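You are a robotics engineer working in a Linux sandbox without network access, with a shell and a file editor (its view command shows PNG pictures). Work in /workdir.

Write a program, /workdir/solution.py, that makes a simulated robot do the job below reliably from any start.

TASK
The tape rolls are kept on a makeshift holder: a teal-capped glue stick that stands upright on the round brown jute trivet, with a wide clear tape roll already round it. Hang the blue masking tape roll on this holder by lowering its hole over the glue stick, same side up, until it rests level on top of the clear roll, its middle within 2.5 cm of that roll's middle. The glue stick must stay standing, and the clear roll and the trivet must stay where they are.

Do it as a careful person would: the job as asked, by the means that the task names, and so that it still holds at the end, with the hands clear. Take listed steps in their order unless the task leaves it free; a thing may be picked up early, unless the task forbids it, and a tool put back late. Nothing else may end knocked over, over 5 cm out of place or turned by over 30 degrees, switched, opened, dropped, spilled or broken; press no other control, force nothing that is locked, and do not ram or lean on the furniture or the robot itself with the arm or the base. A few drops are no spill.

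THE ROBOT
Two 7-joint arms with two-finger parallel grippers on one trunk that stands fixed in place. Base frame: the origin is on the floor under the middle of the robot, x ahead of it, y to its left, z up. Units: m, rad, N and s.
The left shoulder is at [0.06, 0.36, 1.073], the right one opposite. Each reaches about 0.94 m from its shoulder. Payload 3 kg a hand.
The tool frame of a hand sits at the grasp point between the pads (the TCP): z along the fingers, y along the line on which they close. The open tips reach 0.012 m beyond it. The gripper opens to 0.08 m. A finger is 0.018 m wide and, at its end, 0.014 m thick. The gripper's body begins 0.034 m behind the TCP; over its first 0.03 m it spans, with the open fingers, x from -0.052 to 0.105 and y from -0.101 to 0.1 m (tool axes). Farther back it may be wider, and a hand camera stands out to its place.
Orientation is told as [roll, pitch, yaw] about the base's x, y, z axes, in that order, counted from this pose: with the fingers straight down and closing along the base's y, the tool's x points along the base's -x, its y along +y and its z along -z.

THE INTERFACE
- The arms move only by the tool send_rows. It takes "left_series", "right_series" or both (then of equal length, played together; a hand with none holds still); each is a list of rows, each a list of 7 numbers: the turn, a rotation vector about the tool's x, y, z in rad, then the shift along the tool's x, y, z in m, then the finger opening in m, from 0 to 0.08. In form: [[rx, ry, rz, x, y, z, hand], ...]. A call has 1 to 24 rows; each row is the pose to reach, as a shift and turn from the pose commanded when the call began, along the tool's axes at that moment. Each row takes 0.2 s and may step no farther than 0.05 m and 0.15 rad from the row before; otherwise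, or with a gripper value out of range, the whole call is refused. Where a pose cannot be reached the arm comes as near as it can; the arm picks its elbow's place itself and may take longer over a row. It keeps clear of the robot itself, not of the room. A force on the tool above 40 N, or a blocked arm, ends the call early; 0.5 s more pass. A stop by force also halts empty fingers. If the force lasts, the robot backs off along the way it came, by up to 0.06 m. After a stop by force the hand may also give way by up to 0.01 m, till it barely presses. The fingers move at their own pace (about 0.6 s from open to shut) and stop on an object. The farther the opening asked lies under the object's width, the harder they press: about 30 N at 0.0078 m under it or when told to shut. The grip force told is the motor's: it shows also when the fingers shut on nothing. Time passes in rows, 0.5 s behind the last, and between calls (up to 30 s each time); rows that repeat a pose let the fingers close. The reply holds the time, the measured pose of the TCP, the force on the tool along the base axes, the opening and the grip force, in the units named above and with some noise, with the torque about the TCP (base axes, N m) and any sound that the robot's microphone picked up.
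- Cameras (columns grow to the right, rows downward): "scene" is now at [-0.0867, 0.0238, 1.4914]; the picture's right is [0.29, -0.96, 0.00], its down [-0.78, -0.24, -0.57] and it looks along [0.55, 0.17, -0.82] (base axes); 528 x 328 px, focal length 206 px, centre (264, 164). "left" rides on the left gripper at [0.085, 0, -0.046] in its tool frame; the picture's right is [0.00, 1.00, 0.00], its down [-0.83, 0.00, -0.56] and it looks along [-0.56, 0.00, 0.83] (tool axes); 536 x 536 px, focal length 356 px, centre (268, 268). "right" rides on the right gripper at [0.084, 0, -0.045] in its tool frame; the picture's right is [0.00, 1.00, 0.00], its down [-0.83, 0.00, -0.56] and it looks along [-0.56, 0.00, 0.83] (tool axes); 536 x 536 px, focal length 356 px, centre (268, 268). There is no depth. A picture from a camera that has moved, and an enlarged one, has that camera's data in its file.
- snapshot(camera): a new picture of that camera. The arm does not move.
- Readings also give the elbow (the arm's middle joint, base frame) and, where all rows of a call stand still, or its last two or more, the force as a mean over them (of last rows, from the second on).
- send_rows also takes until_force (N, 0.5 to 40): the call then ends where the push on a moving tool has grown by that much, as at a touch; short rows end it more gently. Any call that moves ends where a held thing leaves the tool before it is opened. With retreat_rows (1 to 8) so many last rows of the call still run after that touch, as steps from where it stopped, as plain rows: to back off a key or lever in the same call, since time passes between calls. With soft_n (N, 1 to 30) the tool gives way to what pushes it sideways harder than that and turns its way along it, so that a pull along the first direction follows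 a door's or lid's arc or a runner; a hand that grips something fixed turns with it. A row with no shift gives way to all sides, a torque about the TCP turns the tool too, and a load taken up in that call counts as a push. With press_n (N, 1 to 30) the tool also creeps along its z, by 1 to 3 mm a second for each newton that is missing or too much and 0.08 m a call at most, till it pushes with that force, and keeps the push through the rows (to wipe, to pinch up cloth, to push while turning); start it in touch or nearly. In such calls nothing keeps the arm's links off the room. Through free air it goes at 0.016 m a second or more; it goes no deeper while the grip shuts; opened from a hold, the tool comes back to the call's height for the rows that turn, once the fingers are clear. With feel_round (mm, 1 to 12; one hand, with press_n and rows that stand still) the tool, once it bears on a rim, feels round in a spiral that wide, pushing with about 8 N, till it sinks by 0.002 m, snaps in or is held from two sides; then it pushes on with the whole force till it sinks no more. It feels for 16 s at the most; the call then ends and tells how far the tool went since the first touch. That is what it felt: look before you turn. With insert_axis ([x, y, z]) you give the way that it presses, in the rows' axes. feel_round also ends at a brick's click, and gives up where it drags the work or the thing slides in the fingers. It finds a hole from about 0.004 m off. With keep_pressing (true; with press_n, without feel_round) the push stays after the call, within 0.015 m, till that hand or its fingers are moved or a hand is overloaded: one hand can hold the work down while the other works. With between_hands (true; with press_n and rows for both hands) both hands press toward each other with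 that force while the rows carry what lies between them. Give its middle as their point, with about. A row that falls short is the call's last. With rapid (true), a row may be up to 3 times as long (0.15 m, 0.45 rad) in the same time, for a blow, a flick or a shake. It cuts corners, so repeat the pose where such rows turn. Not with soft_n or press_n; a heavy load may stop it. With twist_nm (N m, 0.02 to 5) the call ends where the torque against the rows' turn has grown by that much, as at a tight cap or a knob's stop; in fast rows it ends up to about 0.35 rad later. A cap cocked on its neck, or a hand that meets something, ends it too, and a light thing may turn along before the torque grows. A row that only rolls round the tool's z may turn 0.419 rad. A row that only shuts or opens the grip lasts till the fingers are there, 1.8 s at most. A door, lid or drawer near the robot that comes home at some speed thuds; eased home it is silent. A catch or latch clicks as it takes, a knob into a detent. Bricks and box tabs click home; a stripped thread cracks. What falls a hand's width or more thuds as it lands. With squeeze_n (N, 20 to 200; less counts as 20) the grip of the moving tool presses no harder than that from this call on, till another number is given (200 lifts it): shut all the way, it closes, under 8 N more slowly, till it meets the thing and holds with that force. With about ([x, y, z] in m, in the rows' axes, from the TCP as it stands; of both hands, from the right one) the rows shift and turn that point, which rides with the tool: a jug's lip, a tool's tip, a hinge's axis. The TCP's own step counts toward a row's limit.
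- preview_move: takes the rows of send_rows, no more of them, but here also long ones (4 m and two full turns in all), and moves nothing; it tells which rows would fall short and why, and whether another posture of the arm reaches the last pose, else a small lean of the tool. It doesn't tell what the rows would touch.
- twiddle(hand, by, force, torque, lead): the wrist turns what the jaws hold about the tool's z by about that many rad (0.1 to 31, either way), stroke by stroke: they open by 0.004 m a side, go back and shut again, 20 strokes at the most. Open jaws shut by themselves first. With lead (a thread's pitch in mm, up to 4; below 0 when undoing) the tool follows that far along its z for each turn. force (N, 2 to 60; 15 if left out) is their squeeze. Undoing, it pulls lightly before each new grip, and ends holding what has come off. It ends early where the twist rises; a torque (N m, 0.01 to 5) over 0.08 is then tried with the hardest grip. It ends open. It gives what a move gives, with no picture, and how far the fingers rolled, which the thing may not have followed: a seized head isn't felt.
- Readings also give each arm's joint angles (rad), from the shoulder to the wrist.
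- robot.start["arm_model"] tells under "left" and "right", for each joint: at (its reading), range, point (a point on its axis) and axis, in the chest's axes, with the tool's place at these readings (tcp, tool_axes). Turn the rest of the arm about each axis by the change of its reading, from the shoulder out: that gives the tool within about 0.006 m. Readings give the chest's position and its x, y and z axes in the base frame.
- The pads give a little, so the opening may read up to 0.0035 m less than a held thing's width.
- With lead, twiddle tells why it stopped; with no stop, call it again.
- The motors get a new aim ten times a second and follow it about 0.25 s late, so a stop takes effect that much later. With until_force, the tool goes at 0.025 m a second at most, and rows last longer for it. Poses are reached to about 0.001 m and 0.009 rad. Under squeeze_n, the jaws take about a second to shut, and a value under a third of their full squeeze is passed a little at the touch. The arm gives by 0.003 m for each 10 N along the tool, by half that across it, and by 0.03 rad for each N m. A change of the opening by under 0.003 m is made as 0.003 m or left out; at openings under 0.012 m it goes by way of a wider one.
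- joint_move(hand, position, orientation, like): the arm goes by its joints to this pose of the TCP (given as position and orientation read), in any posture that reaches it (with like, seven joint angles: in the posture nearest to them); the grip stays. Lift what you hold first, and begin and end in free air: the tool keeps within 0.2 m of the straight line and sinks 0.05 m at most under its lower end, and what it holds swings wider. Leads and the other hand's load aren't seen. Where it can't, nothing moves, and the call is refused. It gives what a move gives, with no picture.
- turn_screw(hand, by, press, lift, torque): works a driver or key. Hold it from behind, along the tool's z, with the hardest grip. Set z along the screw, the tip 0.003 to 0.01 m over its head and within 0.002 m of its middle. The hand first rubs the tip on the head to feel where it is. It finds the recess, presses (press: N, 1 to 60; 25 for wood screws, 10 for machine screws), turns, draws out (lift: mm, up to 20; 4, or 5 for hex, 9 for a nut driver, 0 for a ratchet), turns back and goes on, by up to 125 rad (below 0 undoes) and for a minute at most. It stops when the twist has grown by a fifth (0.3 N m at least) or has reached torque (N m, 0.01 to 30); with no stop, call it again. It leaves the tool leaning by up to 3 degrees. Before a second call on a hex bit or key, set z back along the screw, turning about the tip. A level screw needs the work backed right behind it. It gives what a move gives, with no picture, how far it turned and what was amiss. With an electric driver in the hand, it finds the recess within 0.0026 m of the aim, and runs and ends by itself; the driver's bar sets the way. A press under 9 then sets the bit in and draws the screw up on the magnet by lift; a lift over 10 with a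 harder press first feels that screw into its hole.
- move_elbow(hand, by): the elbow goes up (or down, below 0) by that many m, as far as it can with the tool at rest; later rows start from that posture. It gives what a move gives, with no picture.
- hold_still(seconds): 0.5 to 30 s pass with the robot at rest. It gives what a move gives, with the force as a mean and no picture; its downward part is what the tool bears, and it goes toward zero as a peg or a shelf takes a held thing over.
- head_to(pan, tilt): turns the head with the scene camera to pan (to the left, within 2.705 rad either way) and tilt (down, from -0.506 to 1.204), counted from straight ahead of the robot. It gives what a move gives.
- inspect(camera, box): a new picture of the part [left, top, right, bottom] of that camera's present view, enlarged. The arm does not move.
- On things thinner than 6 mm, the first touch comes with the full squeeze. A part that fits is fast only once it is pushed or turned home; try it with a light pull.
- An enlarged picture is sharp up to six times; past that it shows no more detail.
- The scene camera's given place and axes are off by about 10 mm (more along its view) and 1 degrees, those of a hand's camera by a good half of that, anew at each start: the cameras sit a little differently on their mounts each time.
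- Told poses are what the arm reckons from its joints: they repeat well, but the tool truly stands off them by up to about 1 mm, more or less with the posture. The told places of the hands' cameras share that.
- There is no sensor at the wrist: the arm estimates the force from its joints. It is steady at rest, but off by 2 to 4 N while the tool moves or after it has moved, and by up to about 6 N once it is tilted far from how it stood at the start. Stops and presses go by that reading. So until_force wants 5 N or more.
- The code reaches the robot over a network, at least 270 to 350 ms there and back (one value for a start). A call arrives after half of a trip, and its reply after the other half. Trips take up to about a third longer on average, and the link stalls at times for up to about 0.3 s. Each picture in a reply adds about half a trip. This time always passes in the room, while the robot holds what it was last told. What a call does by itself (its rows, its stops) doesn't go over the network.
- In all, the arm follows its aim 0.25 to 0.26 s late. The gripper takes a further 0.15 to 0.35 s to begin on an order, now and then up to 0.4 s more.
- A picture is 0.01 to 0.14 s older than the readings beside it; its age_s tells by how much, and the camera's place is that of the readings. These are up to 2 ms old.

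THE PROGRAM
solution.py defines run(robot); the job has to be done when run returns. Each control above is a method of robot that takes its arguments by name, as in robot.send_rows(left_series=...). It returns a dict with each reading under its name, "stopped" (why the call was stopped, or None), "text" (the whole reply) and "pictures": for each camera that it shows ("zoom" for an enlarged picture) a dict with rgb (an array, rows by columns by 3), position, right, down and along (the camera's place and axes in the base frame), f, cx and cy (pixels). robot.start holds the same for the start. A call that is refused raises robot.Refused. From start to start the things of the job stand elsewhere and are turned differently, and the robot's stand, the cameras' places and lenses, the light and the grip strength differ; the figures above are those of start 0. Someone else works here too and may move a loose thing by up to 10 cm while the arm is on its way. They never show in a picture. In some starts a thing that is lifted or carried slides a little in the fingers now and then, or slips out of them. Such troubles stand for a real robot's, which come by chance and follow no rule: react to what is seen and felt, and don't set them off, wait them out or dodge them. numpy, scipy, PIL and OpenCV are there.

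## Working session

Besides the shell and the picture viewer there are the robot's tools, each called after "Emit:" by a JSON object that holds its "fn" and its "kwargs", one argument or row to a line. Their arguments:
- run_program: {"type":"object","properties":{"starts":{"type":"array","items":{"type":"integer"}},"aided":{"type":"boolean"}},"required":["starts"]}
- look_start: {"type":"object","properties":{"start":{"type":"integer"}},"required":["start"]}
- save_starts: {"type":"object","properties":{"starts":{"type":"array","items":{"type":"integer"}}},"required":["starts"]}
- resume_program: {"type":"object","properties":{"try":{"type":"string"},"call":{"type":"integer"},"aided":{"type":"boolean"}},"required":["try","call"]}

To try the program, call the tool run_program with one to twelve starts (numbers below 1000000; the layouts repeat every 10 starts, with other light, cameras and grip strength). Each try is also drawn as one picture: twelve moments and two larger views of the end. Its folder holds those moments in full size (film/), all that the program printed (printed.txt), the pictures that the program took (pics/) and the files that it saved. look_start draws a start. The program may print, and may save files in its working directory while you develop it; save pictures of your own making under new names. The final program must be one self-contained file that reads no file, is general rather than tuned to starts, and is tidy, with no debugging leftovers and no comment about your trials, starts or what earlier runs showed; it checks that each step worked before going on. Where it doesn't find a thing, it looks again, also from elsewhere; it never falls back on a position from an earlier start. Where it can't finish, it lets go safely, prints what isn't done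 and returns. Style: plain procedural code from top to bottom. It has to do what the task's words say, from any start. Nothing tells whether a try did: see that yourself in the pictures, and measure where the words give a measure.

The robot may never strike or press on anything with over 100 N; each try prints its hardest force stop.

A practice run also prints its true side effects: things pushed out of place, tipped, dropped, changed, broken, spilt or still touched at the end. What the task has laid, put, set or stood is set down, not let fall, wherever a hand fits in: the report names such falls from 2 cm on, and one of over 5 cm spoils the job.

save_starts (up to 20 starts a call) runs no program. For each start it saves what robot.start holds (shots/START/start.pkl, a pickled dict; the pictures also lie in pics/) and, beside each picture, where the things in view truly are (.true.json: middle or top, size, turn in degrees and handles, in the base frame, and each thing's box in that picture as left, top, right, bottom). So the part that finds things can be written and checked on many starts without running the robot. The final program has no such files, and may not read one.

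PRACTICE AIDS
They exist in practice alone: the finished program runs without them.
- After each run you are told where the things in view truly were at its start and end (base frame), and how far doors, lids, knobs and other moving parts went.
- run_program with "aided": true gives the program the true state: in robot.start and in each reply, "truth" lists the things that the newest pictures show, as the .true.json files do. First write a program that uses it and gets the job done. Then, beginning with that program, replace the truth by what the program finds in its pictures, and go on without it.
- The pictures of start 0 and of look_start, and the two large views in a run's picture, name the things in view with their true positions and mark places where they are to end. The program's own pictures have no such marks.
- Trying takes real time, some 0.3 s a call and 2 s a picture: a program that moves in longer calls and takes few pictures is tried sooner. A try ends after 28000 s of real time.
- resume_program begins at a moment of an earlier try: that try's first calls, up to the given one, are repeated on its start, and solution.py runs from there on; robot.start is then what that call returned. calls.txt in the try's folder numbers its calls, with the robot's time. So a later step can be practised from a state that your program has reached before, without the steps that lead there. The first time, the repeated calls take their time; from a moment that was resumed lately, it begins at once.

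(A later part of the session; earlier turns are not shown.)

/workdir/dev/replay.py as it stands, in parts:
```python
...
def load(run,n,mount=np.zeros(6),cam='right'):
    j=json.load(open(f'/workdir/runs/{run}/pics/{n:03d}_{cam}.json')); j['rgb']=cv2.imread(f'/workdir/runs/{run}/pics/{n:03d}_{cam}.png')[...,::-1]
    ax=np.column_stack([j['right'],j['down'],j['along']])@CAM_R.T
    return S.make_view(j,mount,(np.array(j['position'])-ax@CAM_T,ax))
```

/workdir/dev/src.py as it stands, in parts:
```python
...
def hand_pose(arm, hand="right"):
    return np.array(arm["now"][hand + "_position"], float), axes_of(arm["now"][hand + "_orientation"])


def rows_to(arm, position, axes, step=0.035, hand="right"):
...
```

```bash
cd /workdir; f() { sed -n '/=====/,$p' $1 | grep -v -e '^in_reach' -e '^see_mat' | cut -c1-175; }; echo "--- 13"; f runs/017_start13/trace.txt | grep -v "^see_roll" | head -60; echo '--- 8'; grep -v -e '^in_reach' -e '^see_mat' runs/017_start8/trace.txt | cut -c1-200 | sed -n '/pick_up -> True/,$p' | head -32
```

```text
--- 13
===== stood
move -> True goal [0.6181, -0.0194, 0.9358] t=58.2 at [0.6186, -0.0189, 0.9356] w=0.0253 F=[-0.3, 3.0, 0.3] 
look ->  #7
cap_in_place -> True[0.7292, 0.0506, 0.8658]
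move -> True goal [0.6924, -0.1829, 0.9163] t=61.5 at [0.6925, -0.1816, 0.9161] w=0.0253 F=[0.2, 2.1, -1.4] 
look ->  #8
move -> True goal [0.64, -0.06, 1.02] t=64.1 at [0.6401, -0.0595, 1.0192] w=0.0253 F=[-0.9, 1.9, -0.3] 
look ->  #9
see_standing -> ([0.682, -0.2428, 0.8161] [-0.4066, 0.9136, -0.0027])
hangs_well -> False
move -> True goal [0.6926, -0.1885, 0.9118] t=71.8 at [0.6936, -0.1886, 0.9129] w=0.0403 F=[-0.6, 2.4, 0.4] 
move -> True goal [0.6926, -0.1885, 0.8507] t=73.0 at [0.6928, -0.1887, 0.851] w=0.0403 F=[-1.1, 3.4, -0.6] 
look ->  #10
move -> True goal [0.7129, -0.2342, 0.8509] t=76.4 at [0.7125, -0.2352, 0.8503] w=0.0403 F=[-0.8, 3.0, -0.6] 
grip -> None goal 0.0000 t=78.0 at [0.7124, -0.2349, 0.8499] w=0.018 F=[-0.7, 3.1, -0.2] 
move -> True goal [0.7124, -0.2349, 0.9118] t=79.6 at [0.7127, -0.235, 0.9119] w=0.018 F=[-0.3, 3.1, -1.4] 
look ->  #11
see_held -> ([0.6812, -0.2418, 0.8796] [-0.4275, 0.904, 0.0028])([0.0051, -0.0451, -0.0043] [0.6932, -0.0133, -0.7206])
pick_up -> True
move -> True goal [0.6834, -0.2878, 0.9118] t=81.4 at [0.6832, -0.287, 0.9118] w=0.018 F=[0.1, 3.3, -1.7] 
move -> True goal [0.6834, -0.2878, 0.9118] t=88.5 at [0.6839, -0.2886, 0.9118] w=0.0178 F=[1.0, 3.2, -0.7] 
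move -> False goal [0.6834, -0.2878, 0.7996] t=90.3 at [0.6831, -0.288, 0.8072] w=0.0178 F=[-0.4, 2.1, -2.1] 
set_down -> False
lay_flat -> None
move -> True goal [0.6831, -0.288, 0.9118] t=92.4 at [0.6843, -0.2878, 0.9122] w=0.0178 F=[0.4, 2.0, -1.1] 
move -> True goal [0.6179, -0.0196, 0.9358] t=94.8 at [0.6185, -0.0188, 0.9355] w=0.0178 F=[-0.1, 2.5, -0.5] 
look ->  #12
cap_in_place -> True[0.7288, 0.0508, 0.8658]
move -> True goal [0.6834, -0.2878, 0.9118] t=97.7 at [0.683, -0.2871, 0.9128] w=0.0178 F=[-0.7, 3.0, -0.5] 
move -> True goal [0.6834, -0.2878, 0.9118] t=99.2 at [0.684, -0.2886, 0.9107] w=0.0178 F=[-0.1, 2.5, -1.4] 
move -> False goal [0.6834, -0.2878, 0.7996] t=100.8 at [0.6839, -0.2873, 0.8076] w=0.0178 F=[0.1, 2.3, -0.8] 
set_down -> False
move -> True goal [0.6839, -0.2873, 0.9118] t=102.8 at [0.6836, -0.2874, 0.9119] w=0.0178 F=[-0.3, 1.0, -0.6] 
move -> True goal [0.6177, -0.0194, 0.9358] t=105.3 at [0.6179, -0.0191, 0.9362] w=0.0178 F=[-1.4, 1.9, -0.9] 
look ->  #13
cap_in_place -> True[0.7293, 0.0503, 0.8658]
move -> True goal [0.6834, -0.2878, 0.9118] t=108.2 at [0.6824, -0.2876, 0.9134] w=0.0178 F=[0.0, 3.6, -0.2] 
move -> True goal [0.6834, -0.2878, 0.9118] t=109.9 at [0.6837, -0.2884, 0.9106] w=0.0178 F=[-1.3, 1.4, -0.8] 
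move -> False goal [0.6834, -0.2878, 0.7996] t=111.5 at [0.6849, -0.2877, 0.8079] w=0.0178 F=[0.1, 1.9, -1.1] 
set_down -> False
move -> True goal [0.6849, -0.2877, 0.9118] t=113.5 at [0.6843, -0.2878, 0.9124] w=0.0178 F=[-0.3, 1.9, -0.6] 
move -> True goal [0.6181, -0.0198, 0.9358] t=116.0 at [0.6191, -0.0203, 0.9355] w=0.0178 F=[-0.9, 2.6, -0.9] 
look ->  #14
cap_in_place -> True[0.7293, 0.0505, 0.8658]
move -> True goal [0.6834, -0.2878, 0.9118] t=118.9 at [0.6838, -0.2861, 0.913] w=0.0178 F=[-1.0, 2.4, -0.3] 
move -> True goal [0.6834, -0.2878, 0.9118] t=120.5 at [0.6829, -0.2884, 0.911] w=0.0178 F=[0.0, 2.0, -1.0] 
move -> False goal [0.6834, -0.2878, 0.7996] t=122.1 at [0.6846, -0.2879, 0.8084] w=0.0178 F=[-0.9, 2.1, 0.8] 
set_down -> False
move -> True goal [0.6846, -0.2879, 0.9118] t=124.2 at [0.6841, -0.2875, 0.9116] w=0.0178 F=[-0.8, 2.2, -1.2] 
move -> True goal [0.6181, -0.0197, 0.9358] t=126.6 at [0.618, -0.0199, 0.9358] w=0.0178 F=[-0.7, 2.3, 0.3] 
look ->  #15
cap_in_place -> True[0.729, 0.0508, 0.8658]
move -> True goal [0.6834, -0.2878, 0.9118] t=129.6 at [0.6848, -0.2877, 0.9128] w=0.0178 F=[-0.1, 3.0, -0.6] 
move -> True goal [0.6834, -0.2878, 0.9118] t=131.0 at [0.6831, -0.2883, 0.9113] w=0.0178 F=[-0.9, 3.3, -0.6] 
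move -> False goal [0.6834, -0.2878, 0.7996] t=132.6 at [0.6841, -0.2874, 0.8057] w=0.0178 F=[-0.2, 2.5, -2.5] 
set_down -> False
move -> True goal [0.6841, -0.2874, 0.9118] t=134.7 at [0.6842, -0.2871, 0.9128] w=0.0178 F=[0.2, 0.6, -1.1] 
move -> True goal [0.6178, -0.0194, 0.9358] t=137.1 at [0.6181, -0.0194, 0.935] w=0.0178 F=[0.3, 1.3, -1.4] 
look ->  #16
cap_in_place -> True[0.7293, 0.0506, 0.8658]
--- 8
pick_up -> True
move -> True goal [0.6742, -0.1778, 0.9108] t=47.7 at [0.6738, -0.1774, 0.9109] w=0.0195 F=[0.5, 0.0, -1.1] 
move -> True goal [0.6742, -0.1778, 0.9108] t=52.7 at [0.6723, -0.1785, 0.911] w=0.0195 F=[2.7, -1.5, -4.7] 
move -> False goal [0.6742, -0.1778, 0.8711] t=53.8 at [0.6721, -0.1792, 0.9094] w=0.0195 F=[3.5, -0.8, -3.1] 
set_down -> False
move -> False goal [0.7111, -0.1705, 0.9094] t=54.9 at [0.6721, -0.1789, 0.9095] w=0.0195 F=[3.4, -0.7, -3.1] 
move -> False goal [0.7111, -0.1705, 1.0394] t=55.9 at [0.6717, -0.1793, 0.9115] w=0.0195 F=[3.8, -1.3, -4.3] 
move -> True goal [0.6721, -0.1792, 1.0394] t=60.7 at [0.6722, -0.18, 1.0408] w=0.0195 F=[-0.3, 1.3, -0.8] 
===== stood
move -> True goal [0.6691, 0.0282, 0.9348] t=62.9 at [0.6694, 0.0288, 0.9337] w=0.0195 F=[1.2, 0.9, -0.5] 
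look ->  #12
cap_in_place -> True[0.7788, 0.1006, 0.8648]
move -> True goal [0.6672, -0.2407, 0.9108] t=65.9 at [0.6686, -0.24, 0.912] w=0.0195 F=[0.2, -0.1, -2.2] 
move -> True goal [0.6672, -0.2407, 0.9108] t=67.3 at [0.6684, -0.2422, 0.9102] w=0.0195 F=[0.4, 0.2, -1.8] 
move -> False goal [0.6672, -0.2407, 0.8003] t=69.2 at [0.6678, -0.2403, 0.8269] w=0.0195 F=[0.3, 0.2, -0.6] 
set_down -> False
move -> True goal [0.6678, -0.2403, 0.9108] t=71.1 at [0.6671, -0.2406, 0.9104] w=0.0195 F=[1.1, 0.2, -1.9] 
move -> True goal [0.669, 0.0282, 0.9348] t=74.3 at [0.6694, 0.0285, 0.934] w=0.0195 F=[-0.8, -0.9, -1.9] 
look ->  #13
cap_in_place -> True[0.7787, 0.1009, 0.8648]
move -> True goal [0.6672, -0.2407, 0.9108] t=78.0 at [0.6672, -0.2392, 0.9117] w=0.0195 F=[1.0, -0.1, -0.1] 
move -> True goal [0.6672, -0.2407, 0.9108] t=79.5 at [0.6678, -0.2418, 0.911] w=0.0195 F=[1.0, 0.9, -0.6] 
move -> False goal [0.6672, -0.2407, 0.8003] t=81.9 at [0.668, -0.2412, 0.829] w=0.0195 F=[1.2, 1.2, -0.6] 
set_down -> False
move -> True goal [0.668, -0.2412, 0.9108] t=83.7 at [0.6672, -0.2407, 0.911] w=0.0195 F=[0.0, 0.3, -1.2] 
move -> True goal [0.6689, 0.0285, 0.9348] t=86.2 at [0.6692, 0.0283, 0.9351] w=0.0195 F=[0.6, -1.6, -2.3] 
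look ->  #14
cap_in_place -> True[0.7787, 0.1009, 0.8648]
move -> True goal [0.6672, -0.2407, 0.9108] t=89.2 at [0.6654, -0.2402, 0.9096] w=0.0195 F=[0.8, 1.4, -0.6] 
move -> True goal [0.6672, -0.2407, 0.9108] t=90.6 at [0.6676, -0.2419, 0.9109] w=0.0195 F=[1.4, 0.3, -1.4] 
move -> False goal [0.6672, -0.2407, 0.8003] t=92.3 at [0.6675, -0.2394, 0.8274] w=0.0195 F=[1.0, -0.3, -1.1] 
set_down -> False
```

```bash
cd /workdir; grep -n -E " (8[0-9]|9[0-2])\.[0-9] s" runs/017_start13/calls.txt; grep -E " (6[0-9])\.[0-9] s" runs/017_start8/calls.txt; python3 - <<'E'
import pickle
s=pickle.load(open('/workdir/shots/3/start.pkl','rb'))
for j in s['arm_model']['right'] if isinstance(s['arm_model']['right'],list) else s['arm_model']['right'].items(): print(j)
print([k for k in s])
E
cat dev/src.py > solution.py; cat >> solution.py <<'E'

def run(robot):
    arm = {"robot": robot, "now": robot.start, "opening": 0.0, "mount": np.zeros(6), "travel height": 0.91, "mat": np.inf}
    def say(t): print(t, arm['now']['right_position'], arm['now']['right_joint angles'], arm['now']['right_elbow'])
    say('start'); p, a = hand_pose(arm); low = np.r_[p[:2], 0.785]
    print(robot.preview_move(right_series=rows_to(arm, low, a))['text'][:900])
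    arm['now'] = robot.move_elbow(hand='right', by=0.3); say('elbow'); print(arm['now']['text'][:300])
    print(robot.preview_move(right_series=rows_to(arm, low, a))['text'][:600])
E
```

```text
42:42 80.0 s snapshot
43:43 81.4 s send_rows
44:44 87.1 s send_rows
45:45 88.5 s send_rows
46:46 90.3 s send_rows
47:47 92.4 s send_rows
39 60.7 s send_rows
40 62.9 s send_rows
41 63.2 s snapshot
42 65.9 s send_rows
43 67.3 s send_rows
44 69.2 s send_rows
('at', [0.09704, 0.22515, 0.03176, 2.07537, -0.0096, 0.84107, 0.13491])
('range', [[-2.86234, 2.86234], [-1.72788, 1.72788], [-2.86234, 2.86234], [0.10472, 3.03687], [-2.86234, 2.86234], [-0.57596, 3.12414], [-3.64774, 2.07694]])
('point', [[0.06, -0.36, 0.0], [0.06, -0.36, 0.0], [0.1302, -0.3532, 0.308], [0.21, -0.3428, 0.2896], [0.5482, -0.2978, 0.0951], [0.5482, -0.2978, 0.0951], [0.6354, -0.286, -0.0119]])
('axis', [[0.0, 0.0, 1.0], [-0.0969, 0.9953, 0.0], [0.2222, 0.0216, 0.9748], [-0.1277, 0.9918, 0.0071], [0.7387, 0.0999, -0.6666], [-0.1341, 0.991, -0.0001], [0.0001, -0.0001, -1.0]])
('slides', [False, False, False, False, False, False, False])
('tcp', [0.6355, -0.286, -0.1119])
('tool_axes', [[-1.0, 0.0004, -0.0001], [0.0004, 1.0, -0.0001], [0.0001, -0.0001, -1.0]])
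['stopped', 'text', 'time', 'left_position', 'left_orientation', 'left_ft_force', 'left_torque', 'left_gripper_width', 'left_grasp_force', 'left_joint angles', 'left_elbow', 'right_position', 'right_orientation', 'right_ft_force', 'right_torque', 'right_gripper_width', 'right_grasp_force', 'right_joint angles', 'right_elbow', 'chest position', 'chest axes', 'head pan, tilt', 'pictures', 'arm_model']
```

Emit:
{"fn": "resume_program", "kwargs": {
  "try": "017_start13",
  "call": 45,
  "aided": true
}}

```text
start 13: the program ran to its end; ended at 91 s after 3 calls; force stops 0; side effects: masking tape is still touched; picture: runs/018_start13/film.png
truly, at the start (base frame, m): masking tape middle [0.769, -0.158, 0.772], turned -131.0 degrees; wide tape roll middle [0.73, 0.05, 0.79], turned -90.0 degrees; glue stick cap middle [0.73, 0.05, 0.849], turned -90.0 degrees; glue stick middle [0.73, 0.05, 0.808], turned -90.0 degrees; round jute trivet middle [0.73, 0.05, 0.763], turned -90.0 degrees; pen stand with a star middle [0.909, 0.292, 0.802], turned -114.0 degrees
truly, at the end (base frame, m): masking tape middle [0.683, -0.243, 0.905], turned -158.0 degrees; wide tape roll middle [0.73, 0.05, 0.79], turned -90.0 degrees; glue stick cap middle [0.73, 0.05, 0.849], turned -90.0 degrees; craft stick middle [1.01, -0.164, 0.842], turned -132.0 degrees; glue stick middle [0.73, 0.05, 0.808], turned -90.0 degrees; round jute trivet middle [0.73, 0.05, 0.763], turned -90.0 degrees; craft stick middle [1.035, -0.138, 0.838], turned -131.0 degrees; craft stick middle [1.05, -0.177, 0.838], turned -136.0 degrees; craft stick middle [1.05, -0.161, 0.839], turned -136.0 degrees; craft stick middle [1.061, -0.135, 0.839], turned -142.0 degrees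; clear ribbon tub middle [1.103, -0.206, 0.857], turned -90.0 degrees; green turf mat middle [1.028, -0.037, 0.833], turned -90.0 degrees; magenta ribbon reel middle [1.102, -0.206, 0.84], turned -90.0 degrees; roof panel middle [1.122, -0.241, 0.895], turned -109.0 degrees; sealed carton middle [1.048, -0.509, 0.789], turned -92.0 degrees; narrow tape roll middle [1.11, -0.417, 0.876], turned 0.0 degrees
start [0.6839, -0.2883, 0.9118] [0.71, 0.548, -0.752, 2.286, -0.649, -0.459, -2.278] [0.2601, -0.262, 1.3108]
right hand would fall short: row 4 (row 4: joint 6 at its end (1 is at the shoulder); short by 0.029 m and 0.0 rad; another posture of the arm reaches the last pose)
elbow [0.6839, -0.2884, 0.9117] [0.386, 0.44, -0.3, 2.347, -0.131, -0.405, -2.873] [0.26, -0.3051, 1.325]
time: 90.6
left_position: [0.4796, 0.42, 1.0798]
left_orientation: [0.0, 0.0, 0.0]
left_ft_force: [-1.9, -1.8, -0.6]
left_torque: [0.13, -0.23, -0.04]
left_gripper_width: 0.0801
left_grasp_force: 0.1
left_joint angles: [0.063, -0.389, -0.19, 2.447, -0.082, 1.079, -0.077]
left_elbow: [0.0159, 0.3781,
right hand would fall short: row 4 (row 4: joint 6 at its end (1 is at the shoulder); short by 0.029 m and 0.0 rad; another posture of the arm reaches the last pose)
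```

Emit:
{"fn": "resume_program", "kwargs": {
  "try": "017_start8",
  "call": 43,
  "aided": true
}}

```text
start 8: the program ran to its end; ended at 70 s after 3 calls; force stops 0; side effects: masking tape is still touched; picture: runs/019_start8/film.png
truly, at the start (base frame, m): masking tape middle [0.667, -0.102, 0.772], turned -82.0 degrees; wide tape roll middle [0.78, 0.1, 0.79], turned -90.0 degrees; glue stick cap middle [0.78, 0.1, 0.849], turned -90.0 degrees; glue stick middle [0.78, 0.1, 0.808], turned -90.0 degrees; round jute trivet middle [0.78, 0.1, 0.763], turned -90.0 degrees; pen stand with a star middle [0.959, 0.342, 0.802], turned -114.0 degrees
truly, at the end (base frame, m): masking tape middle [0.664, -0.197, 0.903], turned -82.0 degrees; wide tape roll middle [0.78, 0.1, 0.79], turned -90.0 degrees; glue stick cap middle [0.78, 0.1, 0.849], turned -90.0 degrees; wood chip middle [0.96, -0.02, 0.838], turned -115.0 degrees; glue stick middle [0.78, 0.1, 0.808], turned -90.0 degrees; round jute trivet middle [0.78, 0.1, 0.763], turned -90.0 degrees; clear bead box middle [1.056, -0.331, 0.842], turned -140.0 degrees; craft stick middle [1.06, -0.114, 0.842], turned -132.0 degrees; craft stick middle [1.085, -0.088, 0.838], turned -131.0 degrees
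truly, parts that move: bead box lid turns from 0 (shut) to 150 (open) degrees: -0 at the start, -0 to -0 on the way, -0 at the end
start [0.6687, -0.2422, 0.9101] [0.684, 0.482, -0.585, 2.353, -0.394, -0.445, -2.576] [0.25, -0.264, 1.321]
right hand would fall short: row 3, 4 (row 3: joint 6 at its end (1 is at the shoulder); short by 0.011 m and 0.0 rad; another posture of the arm reaches the last pose)
elbow [0.6684, -0.2419, 0.9099] [0.497, 0.436, -0.333, 2.374, -0.127, -0.426, -2.878] [0.2521, -0.2861, 1.3271]
time: 69.1
left_position: [0.4801, 0.4201, 1.08]
left_orientation: [0.0, 0.0, 0.0]
left_ft_force: [-1.6, -0.4, 1.2]
left_torque: [0.03, -0.15, -0.01]
left_gripper_width: 0.08
left_grasp_force: 0.1
left_joint angles: [-0.037, -0.382, -0.098, 2.445, -0.042, 1.077, -0.108]
left_elbow: [0.0179, 0.3669, 
right hand would fall short: row 3, 4 (row 3: joint 6 at its end (1 is at the shoulder); short by 0.013 m and 0.0 rad; another posture of the arm reaches the last pose)
```

```bash
cd /workdir && cat -n dev/src.py | sed -n 1,380p
```

```text
     1	"""Hangs the blue masking tape roll over the glue stick, on top of the clear roll.
     2	
     3	The right hand pinches the roll's wall with leaning fingers, so that the gripper's body stays clear of the stick.
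     4	Its camera does all the measuring, by fitting the known shapes of the things to their outlines.
     5	A roll is a pair: the middle of its top face and its normal. Lengths are in metres.
     6	"""
     7	from itertools import product
     8	
     9	import cv2
    10	import numpy as np
    11	from scipy.ndimage import map_coordinates, median_filter
    12	from scipy.optimize import least_squares
    13	from scipy.spatial.transform import Rotation
    14	
    15	UP = np.array([0.0, 0.0, 1.0])
    16	
    17	# The things. Tops and edges are heights over the table.
    18	ROLL_RADIUS, ROLL_CORE, ROLL_BORE, ROLL_HEIGHT = 0.056, 0.0412, 0.038, 0.025
    19	CAP_RADIUS, CAP_HEIGHT, STICK_TOP = 0.0123, 0.036, 0.104
    20	CLEAR_RADIUS, CLEAR_BORE, CLEAR_TOP = 0.042, 0.0372, 0.053
    21	TRIVET_RADIUS, TRIVET_EDGE = 0.0663, 0.003
    22	MAT_UNDERSIDE, MAT_TOP = 0.07, 0.08     # a turf mat juts out from a shelf at the back of the table
    23	
    24	# The robot. The hand's boxes are middles and half sizes, the pad's corners are (x, z), all in the tool frame.
    25	SHOULDER = np.array([0.06, -0.36, 1.073])
    26	FINGERS_DOWN = np.diag([-1.0, 1.0, -1.0])
    27	HAND_BOXES = [((0, 0, -0.046), (0.018, 0.102, 0.012)), ((0, 0, -0.088), (0.03, 0.102, 0.03)),
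    28	              ((-0.041, 0, -0.06), (0.012, 0.018, 0.018)), ((0.087, 0, -0.058), (0.018, 0.024, 0.024)),
    29	              ((0, 0, -0.184), (0.066, 0.066, 0.066))]
    30	PAD_CORNERS, PAD_MIDDLE, PAD_THICKNESS = [(0.0088, -0.0057), (0.0088, 0.0078), (0.0055, 0.012)], 0.003, 0.0092
    31	LEFT_PARKING = np.array([0.48, 0.42, 1.08])
    32	LOOK_OUTS = np.array([[0.64, -0.06, 1.02], [0.64, -0.26, 1.04], [0.62, 0.12, 1.04],
    33	                      [0.52, -0.06, 1.04], [0.72, -0.1, 1.1]])
    34	
    35	# The job.
    36	ATTEMPTS = 20
    37	WIDE_OPENING, NARROW_OPENING = 0.04, 0.027
    38	GRIP_DEPTH = 0.007                      # of the pads' middle under the roll's top face
    39	SIDESTEP = 0.009                        # of the roll from the clear roll's middle, to leave room for the inner finger
    40	TRAVEL_HEIGHT = 0.15                    # of the TCP over the table, at which a held roll clears the stick
    41	BEFORE_MAT = 0.1                        # how far in front of the mat the TCP stays to go straight up or down
    42	OVER_STICK, OVER_SEAT = 0.077, 0.014    # heights of the roll over its seat at which it is lined up
    43	TURNING_PLACE = [-0.07, -0.27, 0.0]     # from the holder, where the roll is stood on its rim to be turned over
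    44	
    45	
    46	# ---------------------------------------------------------------- geometry
    47	
    48	def unit(vectors):
    49	    return vectors / np.linalg.norm(vectors, axis=-1, keepdims=True)
    50	
    51	
    52	def tilt(normal):
    53	    return np.degrees(np.arccos(min(normal[2], 1.0)))
    54	
    55	
    56	def apart(a, b):
    57	    """Level distance."""
    58	    return np.linalg.norm((a - b)[..., :2], axis=-1)
    59	
    60	
    61	def circle(centre, radius, count):
    62	    turn = np.linspace(0, 2 * np.pi, count, endpoint=False)
    63	    return centre + radius * np.c_[np.cos(turn), np.sin(turn), np.zeros(count)]
    64	
    65	
    66	def grid(step, *spans):
    67	    return np.stack(np.meshgrid(*(np.arange(-span, span + 1e-6, step) for span in spans)), -1).reshape(-1, 3)
    68	
    69	
    70	def axes_of(angles):
    71	    return Rotation.from_euler("xyz", angles).as_matrix() @ FINGERS_DOWN
    72	
    73	
    74	def angles_of(axes):
    75	    """Roll, pitch and yaw, with the yaw inside the range through which the right wrist turns."""
    76	    roll, pitch, yaw = Rotation.from_matrix(axes @ FINGERS_DOWN).as_euler("xyz")
    77	    return np.array([roll, pitch, (yaw + 1.75) % (2 * np.pi) - 1.75])
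    78	
    79	
    80	def leaning_axes(place, normal=UP, turn=0.0):
    81	    """Tool axes with the fingers at 45 degrees to the normal, pointing away from the shoulder. Their y points right."""
    82	    ahead = Rotation.from_rotvec((turn - 0.14) * UP).apply((place - SHOULDER) * [1, 1, 0])
    83	    right = unit(np.cross(unit(ahead - (ahead @ normal) * normal) - UP, normal))
    84	    ahead = np.cross(normal, right)
    85	    return np.column_stack([unit(ahead + normal), right, unit(ahead - normal)])
    86	
    87	
    88	def hand_points(opening):
    89	    """Points that outline the hand, in the tool frame."""
    90	    along = np.linspace(-0.034, 0.012, 24)
    91	    widths = np.interp(along, [-0.023, 0.0078, 0.012], [0.0105, 0.0088, 0.0055])
    92	    backs = opening / 2 + np.interp(along, [-0.023, 0.012], [0.026, 0.0145])
    93	    fingers = [np.c_[x * widths, y * backs, along] for x in (-1, 0, 1) for y in (-1, 1)]
    94	    return np.vstack(fingers + [middle + grid(0.006, *half) for middle, half in HAND_BOXES])
    95	
    96	
    97	def gap(points, top, radius):
    98	    """The least distance of the points from an upright cylinder."""
    99	    return np.hypot(np.maximum(apart(points, top) - radius, 0), np.maximum(points[:, 2] - top[2], 0)).min()
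   100	
   101	
   102	def gap_to_mat(points, front, table):
   103	    """The least distance of the points from the mat, whose front edge is that far ahead."""
   104	    height = points[:, 2] - table
   105	    return np.hypot(np.maximum(front - points[:, 0], 0), height - np.clip(height, MAT_UNDERSIDE, MAT_TOP)).min()
   106	
   107	
   108	# ---------------------------------------------------------------- pictures
   109	
   110	def make_view(picture, mount, tool):
   111	    """A white-balanced picture with its camera. The mount is the camera's shift and turn from its given place."""
   112	    rgb = picture["rgb"].astype(np.float32)
   113	    some = rgb[::4, ::4].reshape(-1, 3)
   114	    pale = some[(some.min(1) > np.maximum(90, 0.7 * some.max(1))) & (some.max(1) < 250)]
   115	    white = np.median(pale, axis=0) if len(pale) > 200 else np.ones(3, np.float32)
   116	    return {"rgb": cv2.GaussianBlur(rgb * white.mean() / white, (0, 0), 0.8), "mount": mount, "tool": tool,
   117	            "origin": np.array(picture["position"], float),
   118	            "axes": np.column_stack([picture["right"], picture["down"], picture["along"]]),
   119	            "f": picture["f"], "centre": np.array([picture["cx"], picture["cy"]]) - 0.5}
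   120	
   121	
   122	def camera_pose(view):
   123	    return (view["origin"] + view["axes"] @ view["mount"][:3],
   124	            view["axes"] @ Rotation.from_rotvec(view["mount"][3:]).as_matrix())
   125	
   126	
   127	def project(view, points):
   128	    origin, axes = camera_pose(view)
   129	    local = (points - origin) @ axes
   130	    return view["centre"] + view["f"] * local[..., :2] / np.maximum(local[..., 2:], 1e-3)
   131	
   132	
   133	def rays(view, pixels):
   134	    origin, axes = camera_pose(view)
   135	    return origin, np.c_[(pixels - view["centre"]) / view["f"], np.ones(len(pixels))] @ axes.T
   136	
   137	
   138	def sharpest(view, pixels, normals, reach, rising=False):
   139	    """Moves each pixel along its normal to the strongest edge; also gives the edge's strength."""
   140	    steps = np.arange(-reach, reach + 0.01, 0.25)
   141	    spots = pixels[:, None] + steps[:, None] * normals[:, None]
   142	    colours = np.stack([map_coordinates(channel, [spots[..., 1], spots[..., 0]], order=1, cval=np.nan)
   143	                        for channel in view["rgb"].transpose(2, 0, 1)], axis=-1)
   144	    change, steps = np.nan_to_num(colours[:, 4:] - colours[:, :-4]), steps[2:-2]
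   145	    strength = np.maximum(change.mean(-1), 0) if rising else np.linalg.norm(change, axis=-1)
   146	    peak = strength.max(1, keepdims=True)
   147	    near = np.abs(steps - steps[strength.argmax(1), None]) <= 1.5
   148	    weight = np.maximum(strength - 0.7 * peak, 0) * near + 1e-9
   149	    return pixels + normals * (weight @ steps / weight.sum(1))[:, None], peak[:, 0]
   150	
   151	
   152	def colour_mask(view, colour):
   153	    red, green, blue = np.log(view["rgb"] + 12).transpose(2, 0, 1)
   154	    if colour == "blue":
   155	        return ((blue - red > 0.33) & (blue - green > 0.2)).astype(np.uint8)
   156	    return ((green - red > 0.25) & (blue - green > -0.25) & (blue - green < 0.1)).astype(np.uint8)
   157	
   158	
   159	def outlines(view, colour):
   160	    """The edge pixels of the largest blue or teal patches."""
   161	    mask = cv2.morphologyEx(colour_mask(view, colour), cv2.MORPH_OPEN, np.ones((3, 3), np.uint8))
   162	    _, labels, stats, _ = cv2.connectedComponentsWithStats(cv2.dilate(mask, np.ones((7, 7), np.uint8)))
   163	    dy, dx = np.gradient(cv2.GaussianBlur(mask.astype(np.float32), (0, 0), 1.5))
   164	    found = []
   165	    for label in 1 + np.argsort(-stats[1:, cv2.CC_STAT_AREA])[:4]:
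   166	        patch = mask * (labels == label)
   167	        if patch.sum() < 120:
   168	            continue
   169	        edge = np.vstack(cv2.findContours(patch, cv2.RETR_LIST, cv2.CHAIN_APPROX_NONE)[0])[:, 0]
   170	        edge = edge[(edge > 4).all(1) & (edge < np.array(mask.shape[::-1]) - 5).all(1)]
   171	        edge = edge[::1 + len(edge) // 300]
   172	        if len(edge) >= 30:
   173	            normals = -unit(np.c_[dx[edge[:, 1], edge[:, 0]], dy[edge[:, 1], edge[:, 0]]] + 1e-9)
   174	            found.append(sharpest(view, edge + 0.5 * normals, normals, 3)[0])
   175	    return found
   176	
   177	
   178	def best_shift(view, points, normals, shifts):
   179	    """The shift of a dark thing's edge points at which the picture brightens most along their normals."""
   180	    pixels = project(view, points + shifts[:, None])
   181	    inner, outer = (map_coordinates(view["rgb"].mean(-1), (pixels + side * normals).T[::-1], order=1, cval=np.nan)
   182	                    for side in (-2, 2))
   183	    return shifts[np.nan_to_num(np.clip(outer - inner, -20, 40)).sum(0).argmax()]
   184	
   185	
   186	def circle_edge(view, centre, radius):
   187	    """The edge pixels of a level circle, darker inside, that lies near the centre given."""
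   188	    ring = circle(centre, radius, 120)
   189	    pixels = project(view, ring)
   190	    normals = unit(np.roll(pixels, -1, 0) - np.roll(pixels, 1, 0))[:, ::-1] * [-1, 1]
   191	    ring = ring + best_shift(view, ring, normals, grid(0.001, 0.015, 0.015, 0))
   192	    pixels, strength = sharpest(view, project(view, ring), normals, 4, rising=True)
   193	    return pixels[strength > 10]
   194	
   195	
   196	# ---------------------------------------------------------------- fitting shapes
   197	
   198	def fit(misses, start, scales, spread=np.inf):
   199	    """Makes the pixel misses small, heeding ever fewer outliers. The spread holds each value near zero."""
   200	    for scale in scales:
   201	        def errors(x):
   202	            miss = misses(x)
   203	            return np.r_[np.sign(miss) * np.sqrt(np.log1p((miss / scale) ** 2)), x / spread]
   204	        start = least_squares(errors, start, x_scale=0.01, max_nfev=40, ftol=1e-5).x
   205	    return start
   206	
   207	
   208	def cylinder_miss(view, pixels, top, radius, height=0.0, normal=UP):
   209	    """How far, in pixels, each pixel lies outside the outline of a cylinder."""
   210	    origin, ray = rays(view, pixels)
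   211	    sink = np.minimum(ray @ normal, -1e-3)
   212	    flat = ray - np.outer(ray @ normal, normal)
   213	    above = (origin - top) @ normal
   214	    aside = origin - top - above * normal
   215	    depth = np.clip(-(flat @ aside) / ((flat ** 2).sum(1) + 1e-12), -above / sink, -(above + height) / sink)
   216	    spoke = aside + depth[:, None] * flat
   217	    slant = np.hypot(sink, (unit(spoke) * ray).sum(1))
   218	    return (np.linalg.norm(spoke, axis=1) - radius) * -sink / slant * view["f"] / np.maximum(depth, 0.02)
   219	
   220	
   221	def nearer(a, b):
   222	    return np.where(np.abs(a) < np.abs(b), a, b)
   223	
   224	
   225	def cap_miss(view, pixels, top):
   226	    return nearer(cylinder_miss(view, pixels, top, CAP_RADIUS, CAP_HEIGHT), cylinder_miss(view, pixels, top, CAP_RADIUS))
   227	
   228	
   229	def roll_miss(view, pixels, top, normal):
   230	    return nearer(cylinder_miss(view, pixels, top, ROLL_RADIUS, ROLL_HEIGHT, unit(normal)),
   231	                  cylinder_miss(view, pixels, top, ROLL_CORE, 0.0, unit(normal)))
   232	
   233	
   234	def place_by_size(view, pixels, size):
   235	    middle, radius = cv2.minEnclosingCircle(pixels.astype(np.float32))
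   236	    origin, ray = rays(view, np.array([middle]))
   237	    return origin + ray[0] * view["f"] * size / (2 * radius)
   238	
   239	
   240	def pad_outline(view, opening):
   241	    """Points on the outlines of the finger pads, and the outlines' normals in the picture."""
   242	    position, axes = view["tool"]
   243	    points, normals = [], []
   244	    for side in (-1, 1):
   245	        corners = position + np.array([(sign * x, side * (opening / 2 + y), z) for x, z in PAD_CORNERS
   246	                                       for sign in (-1, 1) for y in (0, PAD_THICKNESS)]) @ axes.T
   247	        hull = corners[cv2.convexHull(project(view, corners).astype(np.float32), returnPoints=False)[:, 0]]
   248	        for a, b in zip(hull, np.roll(hull, -1, 0)):
   249	            edge = project(view, b) - project(view, a)
   250	            count = int(np.linalg.norm(edge) / 3)
   251	            points += [a + (k + 0.5) / count * (b - a) for k in range(count)]
   252	            normals += [unit(edge)[::-1] * [1, -1]] * count
   253	    return np.array(points), np.array(normals)
   254	
   255	
   256	def see_mount(view, opening):
   257	    """How the camera sits on the hand, told by where the finger pads appear; None if they are not seen well."""
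   258	    points, normals = pad_outline(view, opening)
   259	    shifts = (grid(0.001, 0.013, 0.013, 0.013) * [1, 1, 2]) @ view["axes"].T
   260	    mount = np.r_[-best_shift(view, points[::3], normals[::3], shifts) @ view["axes"], 0, 0, 0]
   261	    for reach in (6, 3):
   262	        points, normals = pad_outline(dict(view, mount=mount), opening)
   263	        pixels, strength = sharpest(view, project(dict(view, mount=mount), points), normals, reach, rising=True)
   264	
   265	        def misses(x):
   266	            return ((project(dict(view, mount=x), points) - pixels) * normals).sum(1)[strength > 8]
   267	        mount = fit(misses, mount, (2, 0.7), np.array([1, 1, 1, 0.001, 0.001, 0.006]))
   268	    return mount if np.sum(np.abs(misses(mount)) < 1) > 0.4 * len(points) else None
   269	
   270	
   271	def see_roll(view, guess=None, normal=UP):
   272	    """The blue roll, whose face toward the camera has about that normal, or None."""
   273	    patches, spread = outlines(view, "blue"), np.repeat([np.inf, 0.2], 3)
   274	    for pixels in patches:
   275	        for top in ([] if guess is None else [guess]) + [place_by_size(view, pixels, 2.1 * ROLL_RADIUS)]:
   276	            top = fit(lambda x: roll_miss(view, pixels, x, normal), top, (10, 3))
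   277	            pose = fit(lambda x: roll_miss(view, pixels, x[:3], normal + x[3:]), np.r_[top, 0, 0, 0], (3, 0.7), spread)
   278	            fitting = np.abs(roll_miss(view, pixels, pose[:3], normal + pose[3:])) < 1.5
   279	            if fitting.sum() > 60 and fitting.mean() > 0.5 and (view["origin"] - pose[:3]) @ normal > 0.04:
   280	                pose = fit(lambda x: roll_miss(view, np.vstack(patches), x[:3], normal + x[3:]), pose, (0.7,), spread)
   281	                return pose[:3], unit(normal + pose[3:])
   282	    return None
   283	
   284	
   285	def stands(roll, table):
   286	    return abs(roll[1][2]) < 0.07 and abs(roll[0][2] - table - ROLL_RADIUS) < 0.007
   287	
   288	
   289	def see_standing(view, table):
   290	    """The blue roll if it stands on its rim, with the face that shows as its top, or None."""
   291	    rolls = (see_roll(view, None, normal) for normal in circle(np.zeros(3), 1.0, 8))
   292	    return next((roll for roll in rolls if roll and stands(roll, table)), None)
   293	
   294	
   295	def see_winding(view, top):
   296	    """Which way the tape's loose end points, which tells the side that is up: 1 anticlockwise, -1 clockwise, 0 unsure.
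   297	
   298	    Seen from above, the outline rises slowly toward the loose end and drops at once behind it.
   299	    """
   300	    step = 0.0001
   301	    rings = np.array([circle(top, ROLL_RADIUS + more, 720) for more in np.arange(-0.002, 0.004, step)])
   302	    blue = map_coordinates(colour_mask(view, "blue").astype(float), project(view, rings).T[::-1], order=1)
   303	    outline = blue.sum(1) * step
   304	    bulge = outline - median_filter(outline, 121, mode="wrap")
   305	    bulge = np.roll(bulge, 20 - bulge.argmax())
   306	    before, after = bulge[8:16].mean(), bulge[25:33].mean()
   307	    if bulge[20] < 0.001 or abs(min(before, after)) > 0.0003 or abs(before - after) < 0.0004:
   308	        return 0
   309	    return np.sign(before - after)
   310	
   311	
   312	def see_holder(view):
   313	    """The table's height and the middles of the cap's top, the clear roll's rim and the trivet's edge, or None."""
   314	    heights = {"cap": STICK_TOP, "rim": CLEAR_TOP, "trivet": TRIVET_EDGE}
   315	
   316	    def holder_at(x):
   317	        return dict({name: np.r_[xy, x[6] + heights[name]] for name, xy in zip(heights, x[:6].reshape(3, 2))},
   318	                    table=x[6])
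   319	
   320	    def misses(x):
   321	        holder = holder_at(x)
   322	        return [cap_miss(view, cap, holder["cap"]), cylinder_miss(view, rim, holder["rim"], CLEAR_BORE),
   323	                cylinder_miss(view, trivet, holder["trivet"], TRIVET_RADIUS)]
   324	
   325	    for cap in outlines(view, "teal"):
   326	        top = fit(lambda x: cap_miss(view, cap, x), place_by_size(view, cap, CAP_HEIGHT), (5, 0.7))
   327	        if np.mean(np.abs(cap_miss(view, cap, top)) < 1.5) < 0.5:
   328	            continue
   329	        places = np.r_[top[:2], top[:2], top[:2], top[2] - STICK_TOP]
   330	        for _ in range(2):
   331	            rim = circle_edge(view, holder_at(places)["rim"], CLEAR_BORE)
   332	            trivet = circle_edge(view, holder_at(places)["trivet"], TRIVET_RADIUS)
   333	            places = fit(lambda x: np.concatenate(misses(x)), places, (3, 0.7))
   334	        if min(np.sum(np.abs(miss) < 1) for miss in misses(places)) >= 40:
   335	            return holder_at(places)
   336	    return None
   337	
   338	
   339	def see_mat(view, place, table):
   340	    """How far ahead the turf mat begins behind a place; infinitely far if it is not in the picture."""
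   341	    red, green, blue = np.log(cv2.blur(view["rgb"], (5, 5)) + 12).transpose(2, 0, 1)
   342	    mask = ((green - red > 0.12) & (green - blue > 0.3)).astype(np.uint8)
   343	    origin, ray = rays(view, np.argwhere(cv2.morphologyEx(mask, cv2.MORPH_OPEN, np.ones((11, 11))))[:, ::-1])
   344	    points = origin + ray * (table + MAT_UNDERSIDE - origin[2]) / ray[:, 2:]
   345	    return points[np.abs(points[:, 1] - place[1]) < 0.16, 0].min(initial=np.inf)
   346	
   347	
   348	def cap_in_place(view, holder):
   349	    """Whether the stick is seen standing where the holder has it. Takes a slight shift over into the holder."""
   350	    for cap in outlines(view, "teal"):
   351	        top = holder["cap"] + np.r_[fit(lambda x: cap_miss(view, cap, holder["cap"] + np.r_[x, 0]),
   352	                                        np.zeros(2), (5, 0.7)), 0]
   353	        if apart(top, holder["cap"]) < 0.01 and np.mean(np.abs(cap_miss(view, cap, top)) < 1.5) > 0.35:
   354	            holder["cap"] = top
   355	            return True
   356	    return False
   357	
   358	
   359	# ---------------------------------------------------------------- the arm
   360	
   361	def hand_pose(arm, hand="right"):
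   362	    return np.array(arm["now"][hand + "_position"], float), axes_of(arm["now"][hand + "_orientation"])
   363	
   364	
   365	def rows_to(arm, position, axes, step=0.035, hand="right"):
   366	    here, frame = hand_pose(arm, hand)
   367	    first, last = angles_of(frame), angles_of(axes)
   368	    count = int(max(np.linalg.norm(position - here) / step, np.abs(last - first).sum() / 0.14)) + 1
   369	    return [np.r_[Rotation.from_matrix(frame.T @ axes_of(first + share * (last - first))).as_rotvec(),
   370	                  share * (position - here) @ frame, arm["opening"]].tolist()
   371	            for share in np.arange(1, count + 1) / count]
   372	
   373	
   374	def move(arm, position, axes, step=0.035, hand="right", **stops):
   375	    """Moves a hand along a straight line and tells whether it got there."""
   376	    for _ in range(4):
   377	        rows = rows_to(arm, position, axes, step, hand)
   378	        arm["now"] = arm["robot"].send_rows(**{hand + "_series": rows[:24]}, **stops)
   379	        if arm["now"]["stopped"] or len(rows) <= 24:
   380	            break
```

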